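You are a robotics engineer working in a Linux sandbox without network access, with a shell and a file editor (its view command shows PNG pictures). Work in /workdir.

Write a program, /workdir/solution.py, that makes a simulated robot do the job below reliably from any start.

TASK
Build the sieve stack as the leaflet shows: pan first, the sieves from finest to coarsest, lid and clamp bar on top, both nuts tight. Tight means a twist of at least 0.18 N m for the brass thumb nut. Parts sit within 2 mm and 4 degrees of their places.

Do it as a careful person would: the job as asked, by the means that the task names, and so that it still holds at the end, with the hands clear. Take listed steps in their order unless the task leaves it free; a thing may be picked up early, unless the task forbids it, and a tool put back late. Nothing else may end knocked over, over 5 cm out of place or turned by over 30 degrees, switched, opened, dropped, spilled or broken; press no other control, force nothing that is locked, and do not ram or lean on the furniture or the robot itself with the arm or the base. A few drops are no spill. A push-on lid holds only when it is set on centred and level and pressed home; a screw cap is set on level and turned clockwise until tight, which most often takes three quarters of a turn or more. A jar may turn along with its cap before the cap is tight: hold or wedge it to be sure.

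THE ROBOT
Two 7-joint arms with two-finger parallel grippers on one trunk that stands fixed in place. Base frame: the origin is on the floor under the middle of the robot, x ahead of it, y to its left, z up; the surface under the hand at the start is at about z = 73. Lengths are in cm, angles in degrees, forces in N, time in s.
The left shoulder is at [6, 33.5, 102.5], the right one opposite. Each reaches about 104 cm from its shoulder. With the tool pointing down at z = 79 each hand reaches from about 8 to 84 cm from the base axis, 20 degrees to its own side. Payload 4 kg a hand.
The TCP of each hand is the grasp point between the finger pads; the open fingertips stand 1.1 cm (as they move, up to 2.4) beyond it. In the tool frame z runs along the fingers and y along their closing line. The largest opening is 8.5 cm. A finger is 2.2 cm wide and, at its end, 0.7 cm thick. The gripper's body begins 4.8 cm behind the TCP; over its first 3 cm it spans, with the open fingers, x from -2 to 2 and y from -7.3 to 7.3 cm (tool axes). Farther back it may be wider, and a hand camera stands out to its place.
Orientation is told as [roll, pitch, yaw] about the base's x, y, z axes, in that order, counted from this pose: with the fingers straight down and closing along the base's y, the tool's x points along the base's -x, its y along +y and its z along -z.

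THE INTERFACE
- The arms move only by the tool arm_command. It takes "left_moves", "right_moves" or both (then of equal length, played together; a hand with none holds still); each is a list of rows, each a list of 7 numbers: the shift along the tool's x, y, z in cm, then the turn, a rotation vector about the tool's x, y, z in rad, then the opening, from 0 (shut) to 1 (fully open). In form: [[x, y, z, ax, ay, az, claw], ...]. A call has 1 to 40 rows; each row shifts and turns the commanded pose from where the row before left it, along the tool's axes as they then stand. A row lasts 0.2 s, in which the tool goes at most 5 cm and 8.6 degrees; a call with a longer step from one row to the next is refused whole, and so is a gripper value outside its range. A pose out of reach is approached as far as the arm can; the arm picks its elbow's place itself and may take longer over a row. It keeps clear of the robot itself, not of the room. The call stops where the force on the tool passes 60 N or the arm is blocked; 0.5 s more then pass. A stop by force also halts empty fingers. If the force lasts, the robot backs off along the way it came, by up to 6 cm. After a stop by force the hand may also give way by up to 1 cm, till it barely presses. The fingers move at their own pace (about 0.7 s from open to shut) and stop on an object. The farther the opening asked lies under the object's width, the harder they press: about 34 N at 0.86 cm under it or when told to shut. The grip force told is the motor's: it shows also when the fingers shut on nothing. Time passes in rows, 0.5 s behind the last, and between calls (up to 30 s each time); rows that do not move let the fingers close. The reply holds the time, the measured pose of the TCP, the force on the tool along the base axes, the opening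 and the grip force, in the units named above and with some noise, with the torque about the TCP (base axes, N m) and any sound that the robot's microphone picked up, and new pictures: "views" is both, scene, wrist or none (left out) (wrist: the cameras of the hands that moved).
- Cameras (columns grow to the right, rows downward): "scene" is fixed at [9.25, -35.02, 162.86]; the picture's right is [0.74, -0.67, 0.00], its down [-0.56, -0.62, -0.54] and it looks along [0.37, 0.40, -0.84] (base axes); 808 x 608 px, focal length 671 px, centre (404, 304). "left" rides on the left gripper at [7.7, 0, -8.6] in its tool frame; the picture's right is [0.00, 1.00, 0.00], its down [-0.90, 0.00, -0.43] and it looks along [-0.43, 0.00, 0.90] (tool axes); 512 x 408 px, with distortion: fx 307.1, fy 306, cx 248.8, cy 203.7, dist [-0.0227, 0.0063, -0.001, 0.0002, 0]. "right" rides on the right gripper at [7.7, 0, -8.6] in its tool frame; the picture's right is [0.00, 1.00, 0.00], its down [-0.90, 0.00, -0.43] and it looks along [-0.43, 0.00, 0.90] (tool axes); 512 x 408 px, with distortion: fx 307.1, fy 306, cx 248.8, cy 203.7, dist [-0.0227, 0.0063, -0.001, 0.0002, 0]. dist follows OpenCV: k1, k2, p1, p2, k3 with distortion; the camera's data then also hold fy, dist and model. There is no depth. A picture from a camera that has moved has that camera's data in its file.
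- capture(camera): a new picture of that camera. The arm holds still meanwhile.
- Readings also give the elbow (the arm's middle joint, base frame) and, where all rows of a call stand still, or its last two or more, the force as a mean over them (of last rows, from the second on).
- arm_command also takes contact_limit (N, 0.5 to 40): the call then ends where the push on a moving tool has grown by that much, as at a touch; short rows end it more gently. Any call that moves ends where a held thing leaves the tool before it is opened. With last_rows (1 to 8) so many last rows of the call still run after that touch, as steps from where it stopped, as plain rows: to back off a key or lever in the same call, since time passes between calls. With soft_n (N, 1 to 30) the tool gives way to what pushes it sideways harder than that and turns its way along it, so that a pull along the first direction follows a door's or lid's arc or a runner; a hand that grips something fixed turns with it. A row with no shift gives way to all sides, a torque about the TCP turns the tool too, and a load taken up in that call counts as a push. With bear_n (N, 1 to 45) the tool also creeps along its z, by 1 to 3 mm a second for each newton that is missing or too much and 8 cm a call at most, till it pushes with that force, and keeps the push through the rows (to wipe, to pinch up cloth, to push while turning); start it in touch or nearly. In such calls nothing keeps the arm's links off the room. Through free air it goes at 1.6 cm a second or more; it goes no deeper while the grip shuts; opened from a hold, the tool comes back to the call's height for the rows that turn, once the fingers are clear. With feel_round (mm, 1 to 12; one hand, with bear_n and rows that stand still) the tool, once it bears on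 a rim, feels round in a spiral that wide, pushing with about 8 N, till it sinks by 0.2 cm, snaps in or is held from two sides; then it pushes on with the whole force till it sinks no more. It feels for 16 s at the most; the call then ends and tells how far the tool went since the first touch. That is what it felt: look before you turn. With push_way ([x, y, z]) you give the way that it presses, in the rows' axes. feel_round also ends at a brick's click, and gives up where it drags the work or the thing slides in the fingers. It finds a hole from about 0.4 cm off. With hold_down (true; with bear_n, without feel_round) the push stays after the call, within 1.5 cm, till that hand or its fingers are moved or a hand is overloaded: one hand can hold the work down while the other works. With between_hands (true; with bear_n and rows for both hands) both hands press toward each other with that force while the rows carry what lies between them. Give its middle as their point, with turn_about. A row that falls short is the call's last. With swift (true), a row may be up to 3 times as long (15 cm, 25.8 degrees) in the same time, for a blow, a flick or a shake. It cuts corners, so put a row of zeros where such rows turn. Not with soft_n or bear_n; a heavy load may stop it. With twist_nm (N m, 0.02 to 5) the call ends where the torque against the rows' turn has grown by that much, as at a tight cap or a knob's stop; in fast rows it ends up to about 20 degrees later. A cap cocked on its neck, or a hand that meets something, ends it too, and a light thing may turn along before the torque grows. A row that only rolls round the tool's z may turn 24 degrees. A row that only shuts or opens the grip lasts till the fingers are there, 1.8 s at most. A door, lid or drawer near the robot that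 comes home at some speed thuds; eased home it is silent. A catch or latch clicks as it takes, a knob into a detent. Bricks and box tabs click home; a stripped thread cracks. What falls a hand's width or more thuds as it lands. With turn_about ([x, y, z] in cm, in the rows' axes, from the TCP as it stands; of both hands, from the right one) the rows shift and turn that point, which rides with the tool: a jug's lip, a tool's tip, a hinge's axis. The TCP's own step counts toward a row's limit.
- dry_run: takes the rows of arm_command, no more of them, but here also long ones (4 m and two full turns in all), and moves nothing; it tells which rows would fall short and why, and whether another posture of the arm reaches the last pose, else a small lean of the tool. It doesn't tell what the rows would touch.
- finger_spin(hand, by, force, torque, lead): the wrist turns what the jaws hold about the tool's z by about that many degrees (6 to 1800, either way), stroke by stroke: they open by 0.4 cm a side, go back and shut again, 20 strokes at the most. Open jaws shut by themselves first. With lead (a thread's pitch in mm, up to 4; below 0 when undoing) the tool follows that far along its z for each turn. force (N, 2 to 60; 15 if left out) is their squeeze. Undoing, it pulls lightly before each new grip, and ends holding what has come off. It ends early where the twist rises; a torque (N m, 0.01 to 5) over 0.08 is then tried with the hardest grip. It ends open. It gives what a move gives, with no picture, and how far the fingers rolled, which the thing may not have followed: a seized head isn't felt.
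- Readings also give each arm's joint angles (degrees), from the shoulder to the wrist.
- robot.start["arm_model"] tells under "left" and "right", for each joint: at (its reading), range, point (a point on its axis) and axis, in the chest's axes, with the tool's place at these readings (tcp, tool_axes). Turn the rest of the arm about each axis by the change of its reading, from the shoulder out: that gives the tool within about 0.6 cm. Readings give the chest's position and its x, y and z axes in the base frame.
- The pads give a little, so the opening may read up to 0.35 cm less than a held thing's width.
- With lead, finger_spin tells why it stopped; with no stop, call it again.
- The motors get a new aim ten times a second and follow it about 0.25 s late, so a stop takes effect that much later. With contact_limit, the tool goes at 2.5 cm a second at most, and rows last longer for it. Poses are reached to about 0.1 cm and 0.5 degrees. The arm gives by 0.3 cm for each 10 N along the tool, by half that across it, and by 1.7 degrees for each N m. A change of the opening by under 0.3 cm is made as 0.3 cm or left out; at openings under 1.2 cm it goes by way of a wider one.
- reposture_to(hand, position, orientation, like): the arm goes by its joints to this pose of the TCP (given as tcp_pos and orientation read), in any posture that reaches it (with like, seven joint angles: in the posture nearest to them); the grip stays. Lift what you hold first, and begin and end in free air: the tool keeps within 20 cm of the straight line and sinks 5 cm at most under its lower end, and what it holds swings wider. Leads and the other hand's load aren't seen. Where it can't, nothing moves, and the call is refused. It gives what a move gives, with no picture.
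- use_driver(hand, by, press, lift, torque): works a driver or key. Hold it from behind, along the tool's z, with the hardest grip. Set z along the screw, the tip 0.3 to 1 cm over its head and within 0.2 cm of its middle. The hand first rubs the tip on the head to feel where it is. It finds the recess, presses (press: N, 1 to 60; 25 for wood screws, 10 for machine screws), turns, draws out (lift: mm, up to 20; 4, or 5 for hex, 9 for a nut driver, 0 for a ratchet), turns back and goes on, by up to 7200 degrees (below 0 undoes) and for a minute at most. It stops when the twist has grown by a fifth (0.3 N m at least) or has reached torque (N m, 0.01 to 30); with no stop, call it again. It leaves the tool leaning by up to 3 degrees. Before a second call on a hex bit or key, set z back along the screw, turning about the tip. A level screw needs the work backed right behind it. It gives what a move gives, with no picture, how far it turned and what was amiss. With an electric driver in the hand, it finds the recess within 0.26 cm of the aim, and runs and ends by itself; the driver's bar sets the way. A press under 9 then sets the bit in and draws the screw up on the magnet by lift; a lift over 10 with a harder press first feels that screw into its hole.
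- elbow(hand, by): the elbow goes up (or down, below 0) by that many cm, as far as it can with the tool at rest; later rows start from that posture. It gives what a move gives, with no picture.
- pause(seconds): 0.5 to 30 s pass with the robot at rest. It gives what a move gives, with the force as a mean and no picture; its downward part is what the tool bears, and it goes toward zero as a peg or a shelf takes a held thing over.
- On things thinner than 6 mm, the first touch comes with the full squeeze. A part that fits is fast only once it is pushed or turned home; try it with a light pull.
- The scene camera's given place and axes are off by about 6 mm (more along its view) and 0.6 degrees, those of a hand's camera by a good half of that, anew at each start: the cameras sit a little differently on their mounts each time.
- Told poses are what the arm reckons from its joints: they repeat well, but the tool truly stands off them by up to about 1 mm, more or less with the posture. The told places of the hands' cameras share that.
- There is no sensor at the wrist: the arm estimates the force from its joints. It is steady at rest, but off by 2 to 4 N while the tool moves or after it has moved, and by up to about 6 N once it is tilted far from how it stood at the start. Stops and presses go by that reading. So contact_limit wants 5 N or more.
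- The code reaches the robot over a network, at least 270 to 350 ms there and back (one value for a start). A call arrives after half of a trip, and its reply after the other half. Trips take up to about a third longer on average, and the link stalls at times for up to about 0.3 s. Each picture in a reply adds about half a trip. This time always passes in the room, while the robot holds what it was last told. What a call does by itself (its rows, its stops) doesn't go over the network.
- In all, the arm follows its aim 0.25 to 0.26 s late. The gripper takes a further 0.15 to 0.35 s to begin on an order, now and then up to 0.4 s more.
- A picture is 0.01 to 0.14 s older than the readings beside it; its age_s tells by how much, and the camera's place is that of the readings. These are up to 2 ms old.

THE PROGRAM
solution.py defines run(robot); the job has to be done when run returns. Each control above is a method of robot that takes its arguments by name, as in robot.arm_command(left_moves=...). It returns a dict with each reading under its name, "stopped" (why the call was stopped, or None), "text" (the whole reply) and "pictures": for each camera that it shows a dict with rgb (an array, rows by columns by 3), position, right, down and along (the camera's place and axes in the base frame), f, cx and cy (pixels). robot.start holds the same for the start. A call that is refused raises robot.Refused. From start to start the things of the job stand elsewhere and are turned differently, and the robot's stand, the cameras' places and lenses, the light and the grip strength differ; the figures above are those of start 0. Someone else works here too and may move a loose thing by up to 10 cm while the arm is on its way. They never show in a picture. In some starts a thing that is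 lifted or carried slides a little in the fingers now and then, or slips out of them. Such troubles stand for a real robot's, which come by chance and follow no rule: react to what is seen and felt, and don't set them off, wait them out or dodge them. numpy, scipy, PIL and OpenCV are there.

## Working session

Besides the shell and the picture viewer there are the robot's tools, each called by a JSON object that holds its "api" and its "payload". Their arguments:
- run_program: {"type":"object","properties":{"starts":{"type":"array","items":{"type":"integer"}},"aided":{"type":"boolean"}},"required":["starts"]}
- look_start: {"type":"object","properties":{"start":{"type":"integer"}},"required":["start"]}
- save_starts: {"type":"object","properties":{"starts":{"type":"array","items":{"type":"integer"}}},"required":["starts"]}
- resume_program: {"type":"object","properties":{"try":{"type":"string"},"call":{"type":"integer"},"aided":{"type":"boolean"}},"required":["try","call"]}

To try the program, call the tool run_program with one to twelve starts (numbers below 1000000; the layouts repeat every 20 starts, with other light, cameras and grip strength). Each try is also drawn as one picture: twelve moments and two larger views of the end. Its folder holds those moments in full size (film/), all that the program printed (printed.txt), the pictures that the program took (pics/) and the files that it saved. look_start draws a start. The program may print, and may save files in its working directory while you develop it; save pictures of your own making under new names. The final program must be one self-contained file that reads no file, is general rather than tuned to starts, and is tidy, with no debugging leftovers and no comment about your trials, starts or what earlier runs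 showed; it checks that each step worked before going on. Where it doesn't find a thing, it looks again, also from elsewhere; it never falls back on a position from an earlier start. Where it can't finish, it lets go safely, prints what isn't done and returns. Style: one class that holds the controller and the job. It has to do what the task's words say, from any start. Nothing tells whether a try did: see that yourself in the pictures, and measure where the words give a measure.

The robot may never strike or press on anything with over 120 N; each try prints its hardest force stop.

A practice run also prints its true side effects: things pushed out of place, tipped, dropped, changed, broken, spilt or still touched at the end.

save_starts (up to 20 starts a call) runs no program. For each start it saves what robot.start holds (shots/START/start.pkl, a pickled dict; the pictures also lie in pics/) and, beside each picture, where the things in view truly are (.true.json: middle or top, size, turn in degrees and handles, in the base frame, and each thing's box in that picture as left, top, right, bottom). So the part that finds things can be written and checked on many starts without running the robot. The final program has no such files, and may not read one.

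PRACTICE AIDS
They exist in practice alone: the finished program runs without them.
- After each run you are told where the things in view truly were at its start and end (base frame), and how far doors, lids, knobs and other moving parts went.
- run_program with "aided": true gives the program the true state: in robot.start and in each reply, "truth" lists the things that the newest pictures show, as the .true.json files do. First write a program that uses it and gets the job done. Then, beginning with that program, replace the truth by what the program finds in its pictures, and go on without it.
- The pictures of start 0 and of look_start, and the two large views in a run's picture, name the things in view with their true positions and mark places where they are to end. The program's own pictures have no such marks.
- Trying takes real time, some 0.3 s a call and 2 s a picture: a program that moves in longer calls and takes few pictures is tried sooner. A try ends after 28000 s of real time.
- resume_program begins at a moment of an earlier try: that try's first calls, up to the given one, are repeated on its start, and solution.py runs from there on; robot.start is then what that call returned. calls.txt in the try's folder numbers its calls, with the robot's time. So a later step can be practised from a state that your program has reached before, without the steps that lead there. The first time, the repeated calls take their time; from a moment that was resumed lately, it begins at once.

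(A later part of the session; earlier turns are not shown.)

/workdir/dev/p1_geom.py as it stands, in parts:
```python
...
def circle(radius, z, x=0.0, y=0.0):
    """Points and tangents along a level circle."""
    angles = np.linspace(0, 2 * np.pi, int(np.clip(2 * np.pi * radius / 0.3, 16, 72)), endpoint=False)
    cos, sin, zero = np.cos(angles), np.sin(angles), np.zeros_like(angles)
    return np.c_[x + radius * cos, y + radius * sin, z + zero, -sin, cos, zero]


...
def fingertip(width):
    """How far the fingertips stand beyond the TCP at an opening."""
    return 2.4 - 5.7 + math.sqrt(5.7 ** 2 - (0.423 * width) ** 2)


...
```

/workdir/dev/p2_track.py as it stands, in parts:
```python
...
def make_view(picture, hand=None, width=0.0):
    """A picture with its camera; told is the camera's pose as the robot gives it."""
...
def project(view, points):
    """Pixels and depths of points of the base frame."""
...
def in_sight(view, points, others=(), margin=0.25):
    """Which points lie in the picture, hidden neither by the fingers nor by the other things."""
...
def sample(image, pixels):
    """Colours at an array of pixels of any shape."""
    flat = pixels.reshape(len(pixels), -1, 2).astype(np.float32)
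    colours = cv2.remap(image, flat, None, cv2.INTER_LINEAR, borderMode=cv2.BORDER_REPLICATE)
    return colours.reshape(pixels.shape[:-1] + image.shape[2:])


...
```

```bash
cd /workdir
python3 - <<'EOF'
import re
s=open('/workdir/dev/p1_geom.py').read()
s=s.replace("return 2.4 - 5.7 + math.sqrt(5.7 ** 2 - (0.423 * width) ** 2)","return math.sqrt(5.75 ** 2 - (width / 2 - 0.55) ** 2) - 3.3")
open('/workdir/dev/p1_geom.py','w').write(s)
EOF
cat > dev/t7.py <<'EOF'
from util import *
from collections import defaultdict
S=defaultdict(list)
def ringpts(r,z): return circle(r,z)[:,:3]
for i in range(20):
    s=pickle.load(open(f'shots/{i}/start.pkl','rb'))
    for c in('left','right','scene'):
        v=make_view(s['pictures'][c],None if c=='scene' else c,8.5)
        th=json.load(open(f'shots/{i}/pics/000_{c}.true.json'))['things']
        la=np.log(v.image+6); F=np.dstack([la[...,0]-la[...,1],la[...,2]-la[...,1],la.mean(2)])
        bd=[t for t in th if t['name']=='sieves board']
        if not bd: continue
        bx,by,_=bd[0]['centre']
        g=np.array([(x,y,73.5) for x in np.arange(bx-14,bx+16,1.) for y in np.arange(by-45,by+45,1.)]); g=g[in_sight(v,g)]
        med=np.median(sample(F,project(v,g)[0][:,None])[:,0],0); k='s' if c=='scene' else 'w'
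        S[k+' median'].append(med)
        def add(n,P,q=None):
            P=P[in_sight(v,P)]
            if len(P)<10: return
            f=sample(F,project(v,P)[0][:,None])[:,0]
            if q: f=f[np.argsort(-np.abs(f[:,:2]-med[:2]).sum(1))[:len(f)//3]]
            if k=='w': S[n].append(np.median(f,0)-med)
        add('table',g[(abs(g[:,0]-bx)>13)|(abs(g[:,1]-by)>38)]); add('board',g[(abs(g[:,0]-bx)<11)&(abs(g[:,1]-by)<35)])
        for t in th:
            C=np.array(t['centre']); n=t['name']
            if n.endswith('sieve'): add(n,C+ringpts(3.7,1.),1)
            if 'pan' in n: add(n,C+ringpts(2,0))
            if 'lid' in n: add(n,C+ringpts(2.9,-.2)); add('knob',C+ringpts(.5,1.2))
            if 'nut' in n: add(n,C+ringpts(.9,.7))
            if 'bar' in n: add(n,C+[0,0,.4]+np.linspace(-5,5,20)[:,None]*[np.cos(np.radians(t['yaw'])),np.sin(np.radians(t['yaw'])),0])
            if 'base' in n: add(n,C*[1,1,0]+ringpts(4.5,76.2))
for n,a in S.items():
    a=np.array(a); print('%-16s'%n,len(a),*[np.percentile(a[:,j],[0,10,50,90,100]).round(2) for j in range(3)])
EOF
python3 dev/t7.py
```

```text
w median         40 [0.11 0.13 0.18 0.25 0.26] [-0.33 -0.31 -0.27 -0.23 -0.19] [4.23 4.31 4.42 4.65 4.8 ]
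table            40 [-0.11 -0.09 -0.03 -0.01 -0.01] [-0.03 -0.01 -0.    0.01  0.03] [0.28 0.35 0.5  0.63 0.8 ]
board            40 [0.02 0.03 0.06 0.08 0.09] [-0.01 -0.01  0.    0.01  0.02] [-0.12 -0.1  -0.07 -0.05 -0.03]
finest sieve     22 [-0.76 -0.73 -0.67 -0.49 -0.44] [0.67 0.71 0.79 0.84 0.86] [-0.82 -0.65 -0.33  0.06  0.46]
medium sieve     18 [-0.02  0.01  0.04  0.1   0.1 ] [-1.6  -1.4  -1.31 -1.14 -1.02] [-0.64 -0.42 -0.2  -0.07  0.44]
coarse sieve     21 [0.58 0.81 1.   1.1  1.19] [-0.15 -0.08  0.11  0.14  0.15] [-0.98 -0.84 -0.43 -0.19 -0.16]
clamp bar        33 [-0.24 -0.21 -0.17 -0.14 -0.14] [0.19 0.23 0.24 0.26 0.29] [-0.52 -0.5  -0.43 -0.35 -0.3 ]
brass thumb nut  37 [-0.13  0.02  0.09  0.13  0.2 ] [-0.86 -0.78 -0.71 -0.6  -0.08] [-0.52 -0.42 -0.11  0.18  0.58]
grader base      34 [-0.31 -0.29 -0.25 -0.22 -0.21] [0.25 0.28 0.3  0.32 0.33] [-0.    0.04  0.09  0.17  0.22]
bottom pan       35 [-0.23 -0.2  -0.16 -0.13 -0.12] [0.18 0.22 0.24 0.26 0.28] [-0.07  0.08  0.39  0.94  1.11]
fine sieve       23 [-1.   -0.95 -0.82 -0.64 -0.14] [-0.37 -0.34 -0.27 -0.15 -0.04] [-0.85 -0.75 -0.55 -0.31 -0.1 ]
sieve lid        33 [-0.2  -0.18 -0.14 -0.11 -0.11] [0.2  0.21 0.23 0.26 0.27] [-0.11 -0.08  0.19  0.51  0.71]
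knob             30 [-0.22 -0.2  -0.17 -0.14 -0.14] [0.23 0.23 0.25 0.27 0.28] [-0.68 -0.66 -0.46 -0.28  0.11]
s median         20 [0.13 0.15 0.17 0.22 0.27] [-0.37 -0.34 -0.28 -0.25 -0.25] [4.26 4.31 4.4  4.6  4.62]
```

```bash
cd /workdir && ls -la . dev runs && cat dev/p0_head.py dev/p1_geom.py dev/p2_track.py
```

```text
.:
total 40
drwxr-xr-x  8 agent agent 4096 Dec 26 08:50 .
drwxr-xr-x 22 root  root  4096 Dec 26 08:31 ..
drwxr-xr-x  2 agent agent 4096 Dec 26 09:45 dev
drwxr-xr-x  2 agent agent 4096 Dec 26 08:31 pics
drwxr-xr-x  8 agent agent 4096 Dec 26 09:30 runs
drwxr-xr-x 22 agent agent 4096 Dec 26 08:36 shots
-rw-r--r--  1 agent agent 3759 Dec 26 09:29 solution.py
drwxr-xr-x  3 agent agent 4096 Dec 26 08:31 start0
drwxr-xr-x  2 agent agent 4096 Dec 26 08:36 view

dev:
total 96
drwxr-xr-x 2 agent agent 4096 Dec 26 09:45 .
drwxr-xr-x 8 agent agent 4096 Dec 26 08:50 ..
-rw-r--r-- 1 agent agent 2957 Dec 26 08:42 base.py
-rw-r--r-- 1 agent agent 1151 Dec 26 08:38 e1.py
-rw-r--r-- 1 agent agent 2020 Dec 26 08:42 e2.py
-rw-r--r-- 1 agent agent 2279 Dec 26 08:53 e3.py
-rw-r--r-- 1 agent agent 2422 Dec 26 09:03 e4.py
-rw-r--r-- 1 agent agent 1760 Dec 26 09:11 e5.py
-rw-r--r-- 1 agent agent  802 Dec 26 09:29 e6.py
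-rw-r--r-- 1 agent agent  457 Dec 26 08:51 err8.pkl
-rw-r--r-- 1 agent agent 1363 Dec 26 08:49 geo.py
-rw-r--r-- 1 agent agent  519 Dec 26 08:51 p0_head.py
-rw-r--r-- 1 agent agent 7032 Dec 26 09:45 p1_geom.py
-rw-r--r-- 1 agent agent 7895 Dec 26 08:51 p2_track.py
-rw-r--r-- 1 agent agent  591 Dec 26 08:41 t1.py
-rw-r--r-- 1 agent agent  919 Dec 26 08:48 t2.py
-rw-r--r-- 1 agent agent  355 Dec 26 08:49 t3.py
-rw-r--r-- 1 agent agent 1187 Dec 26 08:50 t4.py
-rw-r--r-- 1 agent agent 2044 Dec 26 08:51 t5.py
-rw-r--r-- 1 agent agent 2747 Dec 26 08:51 t6.py
-rw-r--r-- 1 agent agent 1886 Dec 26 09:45 t7.py
-rw-r--r-- 1 agent agent 1277 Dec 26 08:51 util.py

runs:
total 32
drwxr-xr-x 8 agent agent 4096 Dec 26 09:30 .
drwxr-xr-x 8 agent agent 4096 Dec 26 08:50 ..
drwxr-xr-x 4 agent agent 4096 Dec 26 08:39 002_start8
drwxr-xr-x 4 agent agent 4096 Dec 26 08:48 003_start8
drwxr-xr-x 4 agent agent 4096 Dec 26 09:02 004_start8
drwxr-xr-x 4 agent agent 4096 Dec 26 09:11 005_start8
drwxr-xr-x 4 agent agent 4096 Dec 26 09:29 006_start8
drwxr-xr-x 4 agent agent 4096 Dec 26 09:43 007_start8
import itertools
import math
from types import SimpleNamespace

import cv2
import numpy as np
from scipy.spatial import cKDTree
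from scipy.spatial.transform import Rotation

UP = np.array([0.0, 0.0, 1.0])
CAMERA_MOUNT = np.array([[0.0, -0.90259, -0.43050, 7.7],
                         [1.0, 0.0, 0.0, 0.0],
                         [0.0, -0.43050, 0.90259, -8.6],
                         [0.0, 0.0, 0.0, 1.0]])
FREE = np.array([2.0, 2.0, 2.0, 30.0, 30.0, 30.0])
LEVEL = np.array([2.0, 2.0, 2.0, 1e12, 1e12, 30.0])


# ---------------------------------------------------------------- poses

def pose(rotation=None, place=(0.0, 0.0, 0.0)):
    """A 4 x 4 transform."""
    result = np.eye(4)
    if rotation is not None:
        result[:3, :3] = rotation
    result[:3, 3] = place
    return result


def shift(x=0.0, y=0.0, z=0.0):
    return pose(None, (x, y, z))


def turn(axis, degrees):
    """A turn about "x", "y", "z" or a unit vector."""
    vector = np.eye(3)["xyz".index(axis)] if isinstance(axis, str) else np.asarray(axis, float)
    return pose(cv2.Rodrigues(vector * math.radians(degrees))[0])


def inverse(transform):
    rotation = transform[:3, :3].T
    return pose(rotation, -rotation @ transform[:3, 3])


def carry(transform, points):
    return np.asarray(points, float) @ transform[:3, :3].T + transform[:3, 3]


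def unit(vectors):
    vectors = np.asarray(vectors, float)
    return vectors / np.maximum(np.linalg.norm(vectors, axis=-1, keepdims=True), 1e-9)


def rotation_vector(rotation):
    return Rotation.from_matrix(rotation[:3, :3]).as_rotvec()


def angle_between(a, b):
    return math.degrees(math.acos(np.clip(unit(a) @ unit(b), -1.0, 1.0)))


def tilt(transform):
    return angle_between(transform[:3, 2], UP)


def align(source, target):
    """The shortest turn that takes one direction to another."""
    axis = np.cross(source, target)
    if np.linalg.norm(axis) < 1e-9:
        axis = np.cross(source, np.eye(3)[np.argmin(np.abs(source))])
    return turn(unit(axis), angle_between(source, target))


def nudge(transform, step):
    """The transform shifted by step[:3] and turned by step[3:] about its own origin."""
    return pose(cv2.Rodrigues(np.asarray(step[3:], float))[0] @ transform[:3, :3],
                transform[:3, 3] + step[:3])


# ---------------------------------------------------------------- shapes

def cylinder(radius, low, high, x=0.0, y=0.0, bore=0.0):
    """An upright cylinder; a bore only adds the edges of its mouths."""
    return SimpleNamespace(radius=radius, bore=bore, low=np.array([x - radius, y - radius, low]),
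                           high=np.array([x + radius, y + radius, high]))


def box(xs, ys, zs):
    low, high = np.sort([xs, ys, zs]).T
    return SimpleNamespace(radius=0.0, bore=0.0, low=low, high=high)


def circle(radius, z, x=0.0, y=0.0):
    """Points and tangents along a level circle."""
    angles = np.linspace(0, 2 * np.pi, int(np.clip(2 * np.pi * radius / 0.3, 16, 72)), endpoint=False)
    cos, sin, zero = np.cos(angles), np.sin(angles), np.zeros_like(angles)
    return np.c_[x + radius * cos, y + radius * sin, z + zero, -sin, cos, zero]


def line(start, end):
    """Points and tangents along a straight edge."""
    start, end = np.asarray(start, float), np.asarray(end, float)
    count = max(2, int(np.linalg.norm(end - start) / 0.35))
    parts = (np.arange(count)[:, None] + 0.5) / count
    return np.c_[start + parts * (end - start), np.tile(unit(end - start), (count, 1))]


def solid_edges(solid):
    low, high = solid.low, solid.high
    if solid.radius:
        x, y = (low[:2] + high[:2]) / 2
        return [circle(radius, z, x, y) for radius in (solid.radius, solid.bore) if radius
                for z in (high[2], low[2])]
    corners = np.array(list(itertools.product(*zip(low, high))))
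    return [line(a, b) for a, b in itertools.combinations(corners, 2) if np.count_nonzero(a != b) == 1]


def shape(solids, marks=()):
    """A rigid body: its solids and all its edges, with marks for further edges on their faces."""
    edges = list(marks) + [edge for solid in solids for edge in solid_edges(solid)]
    return SimpleNamespace(solids=solids, edges=np.vstack(edges))


def outline(body, eye):
    """The body's edges, with the sides of its cylinders as seen from a point in its frame."""
    edges = [body.edges]
    for solid in body.solids:
        middle = (solid.low[:2] + solid.high[:2]) / 2
        distance = np.linalg.norm(eye[:2] - middle)
        if solid.radius and distance > 1.2 * solid.radius and solid.high[2] - solid.low[2] > 1.0:
            toward, cos = (eye[:2] - middle) / distance, solid.radius / distance
            across = np.array([-toward[1], toward[0]]) * math.sqrt(1 - cos * cos)
            for side in (across, -across):
                x, y = middle + solid.radius * (cos * toward + side)
                edges.append(line((x, y, solid.low[2]), (x, y, solid.high[2])))
    return np.vstack(edges)


def hidden(solids, eye, points, margin):
    """Which points the solids, grown by the margin, hide from the eye."""
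    rays = eye - points
    rays[np.abs(rays) < 1e-9] = 1e-9
    result = np.zeros(len(points), bool)
    for solid in solids:
        near, far = (solid.low - margin - points) / rays, (solid.high + margin - points) / rays
        enter, leave = np.minimum(near, far).max(1), np.maximum(near, far).min(1)
        if solid.radius:
            offset = points[:, :2] - (solid.low[:2] + solid.high[:2]) / 2
            square = (rays[:, :2] ** 2).sum(1)
            closest = -(offset * rays[:, :2]).sum(1) / square
            half = closest ** 2 - ((offset ** 2).sum(1) - (solid.radius + margin) ** 2) / square
            root = np.where(half > 0, np.sqrt(np.abs(half)), -1.0)
            enter, leave = np.maximum(enter, closest - root), np.minimum(leave, closest + root)
        result |= np.maximum(enter, 0.0) < np.minimum(leave, 1.0)
    return result


def gap_to(solids, points):
    """Each point's distance from the nearest solid; below zero inside one."""
    result = np.full(points.shape[:-1], np.inf)
    for solid in solids:
        offset = points - (solid.low + solid.high) / 2
        beyond = np.abs(offset) - (solid.high - solid.low) / 2
        if solid.radius:
            beyond = np.stack([np.hypot(offset[..., 0], offset[..., 1]) - solid.radius, beyond[..., 2]], -1)
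        outside = np.sqrt((np.maximum(beyond, 0.0) ** 2).sum(-1))
        result = np.minimum(result, outside + np.minimum(beyond.max(-1), 0.0))
    return result


def fingertip(width):
    """How far the fingertips stand beyond the TCP at an opening."""
    return math.sqrt(5.75 ** 2 - (width / 2 - 0.55) ** 2) - 3.3


def finger_solids(width):
    """The fingers and their links in the tool's frame."""
    tip, half = fingertip(width), width / 2
    solids = []
    for side in (1, -1):
        def span(inner, outer):
            return side * inner, side * outer
        solids += [box((-1.1, 1.1), span(half, half + 0.7), (tip - 3.75, tip)),
                   box((-0.9, 0.9), span(half + 0.6, half + 1.35), (tip - 3.75, tip - 0.5)),
                   box((-1.4, 1.4), span(half, half + 1.8), (tip - 4.3, tip - 3.7)),
                   box((-1.6, 1.6), span(half, half + 3.2), (tip - 5.2, tip - 4.3)),
                   box((-2.0, 2.0), span(0.3 + half / 2, 4.4 + 0.75 * half), (tip - 6.8, tip - 5.2)),
                   box((-2.0, 2.0), span(0.0, 6.4 + 0.28 * half), (-9.4, tip - 6.8))]
    return solids + [box((-2.0, 2.0), (-3.0, 3.0), (-10.0, -4.8))]


# ---------------------------------------------------------------- fitting shapes to pictures

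def make_view(picture, hand=None, width=0.0):
    """A picture with its camera; told is the camera's pose as the robot gives it."""
    axes = np.array([picture["right"], picture["down"], picture["along"]], float).T
    told = pose(Rotation.from_matrix(axes).as_matrix(), picture["position"])
    image = cv2.GaussianBlur(np.asarray(picture["rgb"], np.float32), (0, 0), 0.6)
    return SimpleNamespace(
        image=image, hand=hand, told=told, camera=told, fingers=finger_solids(width) if hand else [],
        tool=told @ inverse(CAMERA_MOUNT), dist=np.asarray(picture.get("dist", np.zeros(5)), float),
        focal=np.array([picture["f"], picture.get("fy", picture["f"])], float),
        centre=np.array([picture["cx"], picture["cy"]], float))


def project(view, points):
    """Pixels and depths of points of the base frame."""
    local = carry(inverse(view.camera), points)
    depth = np.maximum(local[..., 2], 1e-3)
    x, y = np.clip(local[..., 0] / depth, -3, 3), np.clip(local[..., 1] / depth, -3, 3)
    k1, k2, p1, p2, k3 = view.dist
    r = x * x + y * y
    gain = 1 + r * (k1 + r * (k2 + r * k3))
    bent = np.stack([x * gain + 2 * p1 * x * y + p2 * (r + 2 * x * x),
                     y * gain + 2 * p2 * x * y + p1 * (r + 2 * y * y)], -1)
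    return bent * view.focal + view.centre, local[..., 2]


def in_sight(view, points, others=(), margin=0.25):
    """Which points lie in the picture, hidden neither by the fingers nor by the other things."""
    pixels, depth = project(view, points)
    height, width = view.image.shape[:2]
    seen = (depth > 2) & (pixels > 3).all(1) & (pixels < (width - 4, height - 4)).all(1)
    for solids, place, grown in [(view.fingers, view.tool, margin)] + [(o.body.solids, o.pose, 0.1) for o in others]:
        back = inverse(place)
        seen[seen] = ~hidden(solids, carry(back, view.camera[:3, 3]), carry(back, points[seen]), grown)
    return seen


def sample(image, pixels):
    """Colours at an array of pixels of any shape."""
    flat = pixels.reshape(len(pixels), -1, 2).astype(np.float32)
    colours = cv2.remap(image, flat, None, cv2.INTER_LINEAR, borderMode=cv2.BORDER_REPLICATE)
    return colours.reshape(pixels.shape[:-1] + image.shape[2:])


def visible_edges(view, body, place, others):
    """The edges of the body that the view shows, in the body's frame."""
    eye = carry(inverse(place), view.camera[:3, 3])
    edges = outline(body, eye)
    edges = edges[~hidden(body.solids, eye, edges[:, :3], -0.02)]
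    edges = edges[in_sight(view, carry(place, edges[:, :3]), others)]
    if len(edges) < 2:
        return edges[:0]
    points, tangents = carry(place, edges[:, :3]), edges[:, 3:] @ place[:3, :3].T
    pixels = project(view, points)[0]
    along = project(view, points + 0.01 * tangents)[0] - pixels
    across = unit(along)[:, ::-1] * (1, -1)
    pairs = cKDTree(pixels).query_pairs(3.0, output_type="ndarray")
    apart = np.abs(((pixels[pairs[:, 0]] - pixels[pairs[:, 1]]) * across[pairs[:, 0]]).sum(1))
    separate = np.linalg.norm(points[pairs[:, 0]] - points[pairs[:, 1]], axis=1) > 0.6
    keep = np.linalg.norm(along, axis=1) > 0.002 * view.focal[0] / np.linalg.norm(points - view.camera[:3, 3], axis=1)
    keep[pairs[separate & (apart > 0.4) & (apart < 1.8)].ravel()] = False
    return edges[keep]


def match_edges(view, points, tangents, reach):
    """For each edge point: the offset in pixels to the picture's edge, that edge's strength from
    0 to 1, and how many pixels the point goes that way for each cm along the base's axes."""
    pixels, depth = project(view, points)
    along = unit(project(view, points + 0.01 * tangents)[0] - pixels)
    across = along[:, ::-1] * (1, -1)
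    steps = np.arange(-math.ceil(2 * reach) - 2, math.ceil(2 * reach) + 3) / 2
    grid = (pixels[:, None, None] + steps[:, None, None] * across[:, None, None]
            + np.array([-1.5, 0.0, 1.5])[:, None] * along[:, None, None])
    profile = sample(view.image, grid).mean(2)
    slope = np.linalg.norm(profile[:, 2:] - profile[:, :-2], axis=2)
    before, at, after = slope[:, :-2], slope[:, 1:-1], slope[:, 2:]
    contrast = at / (profile[:, 2:-2].mean(2) + 40.0)
    strength = np.where((at >= before) & (at > after), contrast ** 2 / (contrast ** 2 + 0.06 ** 2), 0.0)
    best = np.argmax(strength * contrast ** 0.3 * np.exp(-1.5 * (steps[2:-2] / reach) ** 2), axis=1)
    pick = np.arange(len(points)), best
    bend = np.minimum(before[pick] - 2 * at[pick] + after[pick], -1e-6)
    offset = steps[2:-2][best] + 0.25 * np.clip((before[pick] - after[pick]) / bend, -1, 1)
    slant = (across * (pixels - view.centre)).sum(1)
    gradient = np.c_[across * view.focal, -slant] / depth[:, None] @ view.camera[:3, :3].T
    return offset, strength[pick], gradient


def edge_equations(view, edges, place, reach):
    """Weighted rows that ask for the step of the pose which lays the edges on the picture's."""
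    points = carry(place, edges[:, :3])
    offset, strength, gradient = match_edges(view, points, edges[:, 3:] @ place[:3, :3].T, reach)
    rows = np.c_[gradient, np.cross(points - place[:3, 3], gradient)]
    return rows, offset, strength


def robust_solve(rows, offset, strength, scale, stiffness, pull=0.0):
    """Least squares that discounts offsets well over the scale; stiffness holds each unknown to pull."""
    step = np.zeros(rows.shape[1])
    for _ in range(3):
        weights = strength / (1 + ((offset - rows @ step) / scale) ** 2)
        step = np.linalg.solve(rows.T @ (rows * weights[:, None]) + np.diag(stiffness),
                               rows.T @ (weights * offset) + stiffness * pull)
    return step


def fit(body, place, views, others=(), reaches=(7, 5, 3.5, 2.5, 2, 1.5), stiffness=FREE):
    """The pose near the given one at which the body's edges match the views, and the share that do."""
    for index, reach in enumerate(reaches):
        if index % 2 == 0:
            shown = [(view, visible_edges(view, body, place, others)) for view in views]
            shown = [(view, edges) for view, edges in shown if len(edges) >= 8]
        if not shown:
            return place, 0.0
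        parts = [edge_equations(view, edges, place, reach) for view, edges in shown]
        rows, offset, strength = (np.concatenate(column) for column in zip(*parts))
        step = robust_solve(rows, offset, strength, 0.35 * reach, stiffness)
        place = nudge(place, step)
    matched = strength * np.exp(-((offset - rows @ step) / 0.9) ** 2)
    return place, float(matched.sum() / (len(matched) + 10))


def fit_mount(base, views):
    """The error of a hand camera's mount and the base's pose, from views of the base."""
    error, place = np.eye(4), base.pose
    stiffness = np.r_[LEVEL, [4.0] * 3, [1e4] * 3]
    for reach in (9, 7, 5, 4, 3, 2.5, 2, 1.5, 1.5):
        parts = []
        for view in views:
            view.camera = view.told @ error
            edges = visible_edges(view, base.body, place, ())
            if len(edges) >= 8:
                rows, offset, strength = edge_equations(view, edges, place, reach)
                about_camera = rows[:, 3:] + np.cross(place[:3, 3] - view.camera[:3, 3], rows[:, :3])
                axes = view.told[:3, :3]
                parts.append((np.c_[rows, -rows[:, :3] @ axes, -about_camera @ axes], offset, strength))
        if not parts:
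            return np.eye(4), base.pose, 0.0
        rows, offset, strength = (np.concatenate(column) for column in zip(*parts))
        pull = np.r_[np.zeros(6), -error[:3, 3], -rotation_vector(error)]
        step = robust_solve(rows, offset, strength, 0.35 * reach, stiffness, pull)
        place, error = nudge(place, step[:6]), nudge(error, step[6:])
    return error, place, float(np.mean(strength * np.exp(-((offset - rows @ step) / 0.9) ** 2)))
```

```bash
cd /workdir && cat dev/util.py dev/base.py dev/t5.py dev/geo.py; cat dev/e6.py
```

```text
import sys, pickle, json, glob, time, os
D=os.path.dirname(os.path.abspath(__file__))
for f in sorted(glob.glob(D+'/p[0-9]_*.py')): exec(compile(open(f).read(),f,'exec'))
np.set_printoptions(precision=3,suppress=True,linewidth=170)
def overlay(view,items,scale=3,pad=25,others=(),size=None):
    im=cv2.resize(np.clip(view.image[...,::-1],0,255).astype(np.uint8),None,fx=scale,fy=scale,interpolation=cv2.INTER_CUBIC); allp=[]
    for body,place in items:
        e=visible_edges(view,body,place,others)
        if not len(e): continue
        px=project(view,carry(place,e[:,:3]))[0]; allp.append(px)
        for u,v in px: cv2.circle(im,(int(((u+.5)*scale-.5)*16),int(((v+.5)*scale-.5)*16)),14,(255,0,255),-1,cv2.LINE_AA,4)
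    if pad is None or not allp: return im if size is None else cv2.resize(im,size,interpolation=cv2.INTER_AREA)
    a=np.vstack(allp); c=(a.min(0)+a.max(0))/2*scale; h=((a.max(0)-a.min(0)).max()/2+pad/scale)*scale
    im=cv2.getRectSubPix(im,(int(2*h),int(2*h)),tuple(map(float,c)))
    return cv2.resize(im,size or (400,400),interpolation=cv2.INTER_AREA)
def sheet(ims,n,path='view/a.png'):
    ims=list(ims)
    while len(ims)%n: ims.append(np.zeros_like(ims[0]))
    cv2.imwrite(path,np.vstack([np.hstack(ims[k:k+n]) for k in range(0,len(ims),n)]))
import math, pickle, time
import numpy as np, cv2
from scipy.spatial.transform import Rotation as Rot
R0=np.diag([-1.,1,-1])
def rpy(r,p,y): return Rot.from_euler('xyz',[r,p,y],degrees=True).as_matrix()@R0
class Dev:
    def __init__(s,robot):
        s.r=robot; s.last=robot.start; s.claw={h:min(1,robot.start[h+'_width']/8.5) for h in('left','right')}; s.log=[]
    def pose(s,h): return np.array(s.last[h+'_tcp_pos']), rpy(*s.last[h+'_orientation'])
    def upd(s,res,tag=None):
        new=dict(s.last); new.update(res); s.last=new
        if res.get('pictures') : 
            s.log.append((tag,{k:v for k,v in res.items()})); pickle.dump(s.log,open('log.pkl','wb'))
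        return res
    def rows(s,h,p,R,claw=None,step=4.,ang=8.,p0=None,Ra=None,n=None):
        if p0 is None: p0,Ra=s.pose(h)
        if claw is None: claw=s.claw[h]
        rv=Rot.from_matrix(Ra.T@R).as_rotvec()
        n=n or max(1,math.ceil(np.linalg.norm(p-p0)/step),math.ceil(np.degrees(np.linalg.norm(rv))/ang))
        out=[];Rc=Ra
        for i in range(n):
            out.append([*map(float,Rc.T@(p-p0)/n),*map(float,rv/n),float(claw)]); Rc=Rc@Rot.from_rotvec(rv/n).as_matrix()
        s.claw[h]=claw
        return out
    def go(s,h,p,R=None,claw=None,step=4.,ang=8.,tag=None,**kw):
        p=np.array(p,float)
        if R is None: R=s.pose(h)[1]
        rows=s.rows(h,p,R,claw,step,ang)
        while rows:
            k=dict(kw)
            if len(rows)>40: k.pop('views',None)
            res=s.upd(s.r.arm_command(**{h+'_moves':rows[:40]},**k),tag); rows=rows[40:]
            if res['stopped']: break
        pp,RR=s.pose(h)
        print(tag or '',h,'t',res['time_s'],'err',np.round(pp-p,2),np.round(np.degrees(Rot.from_matrix(RR@R.T).as_rotvec()),1),'F',res[h+'_force'],'w',res[h+'_width'],res[h+'_grip_force'],'q',res[h+'_joint angles'],res['stopped'])
        return res
    def cap(s,c,tag=None): return s.upd(s.r.capture(camera=c),tag)
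    def truth(s,name): return [t for t in s.r.start['truth'] if t['name']==name]
    def look(s,h,target,dist,R,tag=None,off=(0,0)):
        al=np.array([-.4306,0,.9026]); dn=np.array([-.9026,0,-.4306])
        p=np.array(target)-R@(np.array([7.7,0,-8.6])+dist*al+off[0]*dn)
        s.go(h,p,R,tag=tag); return s.cap(h,tag)
    def snap(s,h,tag=None,views='wrist'):
        return s.upd(s.r.arm_command(**{h+'_moves':[[0,0,0,0,0,0,s.claw[h]]]*2},views=views),tag)
    def grip(s,h,w,n=1):
        s.claw[h]=w/8.5
        r=s.upd(s.r.arm_command(**{h+'_moves':[[0,0,0,0,0,0,s.claw[h]]]*n})); print('grip',w,r[h+'_width'],r[h+'_grip_force'],r['time_s'],r[h+'_force']); return r
    def see(s,h,target,dist,R,tag=None,off=(0,0)):
        al=np.array([-.4306,0,.9026]); dn=np.array([-.9026,0,-.4306])
        p=np.array(target)-R@(np.array([7.7,0,-8.6])+dist*al+off[0]*dn)
        s.go(h,p,R,tag=tag); return s.snap(h,tag)
def ypr(yaw,pitch=0,roll=0): return Rot.from_euler('ZYX',[yaw,pitch,roll],degrees=True).as_matrix()@R0
from util import *
from scipy.optimize import least_squares
log=pickle.load(open('runs/003_start8/log.pkl','rb'))
def mk(q):
    L,W,H,rr,sp,pr,sh=q
    return shape([box((-W/2,W/2),(-L/2,L/2),(0,H))]+[cylinder(pr,H,sh,0,s*sp) for s in(1,-1)]+[cylinder(.4,sh,19.7,0,s*sp) for s in(1,-1)],[circle(rr,H)])
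def shapefit(mk,q,place,views,free=FREE,it=6,reach=2.5):
    q=np.array(q,float)
    for k in range(it):
        body=mk(q); A=[];b=[];w=[]
        for v in views:
            eye=carry(inverse(place),v.camera[:3,3]); e0=outline(body,eye); ev=visible_edges(v,body,place,())
            if len(ev)<8: continue
            idx=cKDTree(e0).query(ev)[1]
            rows,off,st=edge_equations(v,ev,place,reach if k<3 else 1.5); J=[]
            for j in range(len(q)):
                q2=q.copy(); q2[j]+=1e-6; e2=outline(mk(q2),eye)
                J.append((((e2[idx,:3]-e0[idx,:3])@place[:3,:3].T/1e-6)*rows[:,:3]).sum(1) if len(e2)==len(e0) else 0*off)
            A.append(np.c_[rows,np.array(J).T]);b.append(off);w.append(st)
        st=robust_solve(np.vstack(A),np.concatenate(b),np.concatenate(w),.6,np.r_[free,[5.]*len(q)])
        place=nudge(place,st[:6]); q+=st[6:]
    return q,place
if __name__=='__main__':
  ims=[];ERR={}
  for h in('left','right'):
    q=[17,11,1.6,3.7,6.0,.63,17.5]
    views=[make_view(s['pictures'][h],h,s[h+'_width']) for t,s in log if t in('roll','shift') and h in s['pictures']]
    for it in range(3):
        base=SimpleNamespace(body=mk(q),pose=shift(53.5,4,74))
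        t=time.time(); err,pl,sc=fit_mount(base,views)
        print(h,err[:3,3],np.degrees(rotation_vector(err)),pl[:3,3],np.degrees(rotation_vector(pl)),sc,time.time()-t)
        q,p2=shapefit(mk,q,pl,views,LEVEL,reach=5); print(q,p2[:3,3])
    for v in views:
        p,s=fit(mk(q),pl,[v],stiffness=LEVEL); print('  ',p[:3,3]-pl[:3,3],np.degrees(rotation_vector(p))[2].round(2),round(s,2))
    ims+=[overlay(views[i],[(mk(q),pl)],size=(500,500)) for i in(0,2,10)]; ERR[h]=err
  sheet(ims,3); pickle.dump(ERR,open('dev/err8.pkl','wb'))
import sys; sys.path.insert(0,'dev')
from base import *
np.set_printoptions(precision=3,suppress=True,linewidth=160)
def proj(p,X):
    Rc=np.array([p['right'],p['down'],p['along']]).T
    c=(X-p['position'])@Rc; x=c[...,0]/c[...,2]; y=c[...,1]/c[...,2]
    k1,k2,p1,p2,k3=p.get('dist',np.zeros(5)); r=x*x+y*y; g=1+k1*r+k2*r*r
    return np.stack([p['f']*(x*g+2*p1*x*y+p2*(r+2*x*x))+p['cx'],p.get('fy',p['f'])*(y*g+p1*(r+2*y*y)+2*p2*x*y)+p['cy']],-1)
def rect(p,o,a,b,ra,rb,s=25,grid=1,gain=1):
    A,Bv=np.meshgrid(np.arange(ra[0],ra[1],1/s),np.arange(rb[0],rb[1],1/s))
    uv=proj(p,o+A[...,None]*a+Bv[...,None]*b).astype(np.float32)
    im=cv2.remap(np.ascontiguousarray(p['rgb'][...,::-1]),uv[...,0],uv[...,1],cv2.INTER_CUBIC)
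    im=(255*(im/255.)**(1/gain)).astype(np.uint8)
    ov=im.copy()
    for x in np.arange(math.ceil(ra[0]),ra[1],grid):
        u=int(round((x-ra[0])*s)); cv2.line(ov,(u,0),(u,im.shape[0]),(255,255,0),1)
    for y in np.arange(math.ceil(rb[0]),rb[1],grid):
        v=int(round((y-rb[0])*s)); cv2.line(ov,(0,v),(im.shape[1],v),(255,255,0),1)
    im=cv2.addWeighted(im,.75,ov,.25,0)
    for x in np.arange(math.ceil(ra[0]),ra[1],2*grid): cv2.putText(im,'%g'%x,(int((x-ra[0])*s)-4,12),0,.4,(0,0,255),1)
    for y in np.arange(math.ceil(rb[0]),rb[1],2*grid): cv2.putText(im,'%g'%y,(0,int((y-rb[0])*s)+4),0,.4,(0,0,255),1)
    return im
def raw(d,h,rows,**k):
    r=d.upd(d.r.arm_command(**{h+'_moves':[list(map(float,x))+[d.claw[h]] for x in rows]},**k))
    print('  raw',r['time_s'],r[h+'_tcp_pos'],r[h+'_orientation'],r[h+'_force'],r[h+'_wrist_torque'],r[h+'_width'],r[h+'_grip_force'],r['stopped'],{k:v for k,v in r.items() if 'sound' in k or 'hear' in k}); return r
def nut(d):
    r=d.cap('scene'); print('     TRUTH',[(t['centre'],t['yaw'],t['tilt']) for t in r['truth'] if 'nut' in t['name'] and t['centre'][1]<4])
def run(robot):
    robot.start.update(robot.pause(seconds=.5))
    d=Dev(robot); h='right'; a=math.radians
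    nut(d); d.grip(h,0); nut(d)
    for k in range(6): raw(d,h,[[0,0,0,0,0,a(-2)]]*3)
    nut(d)
    for k in range(26):
        r=raw(d,h,[[0,0,0,0,0,a(1.5)]]*3)
        if k%2: nut(d)
    print(r['text'])
```

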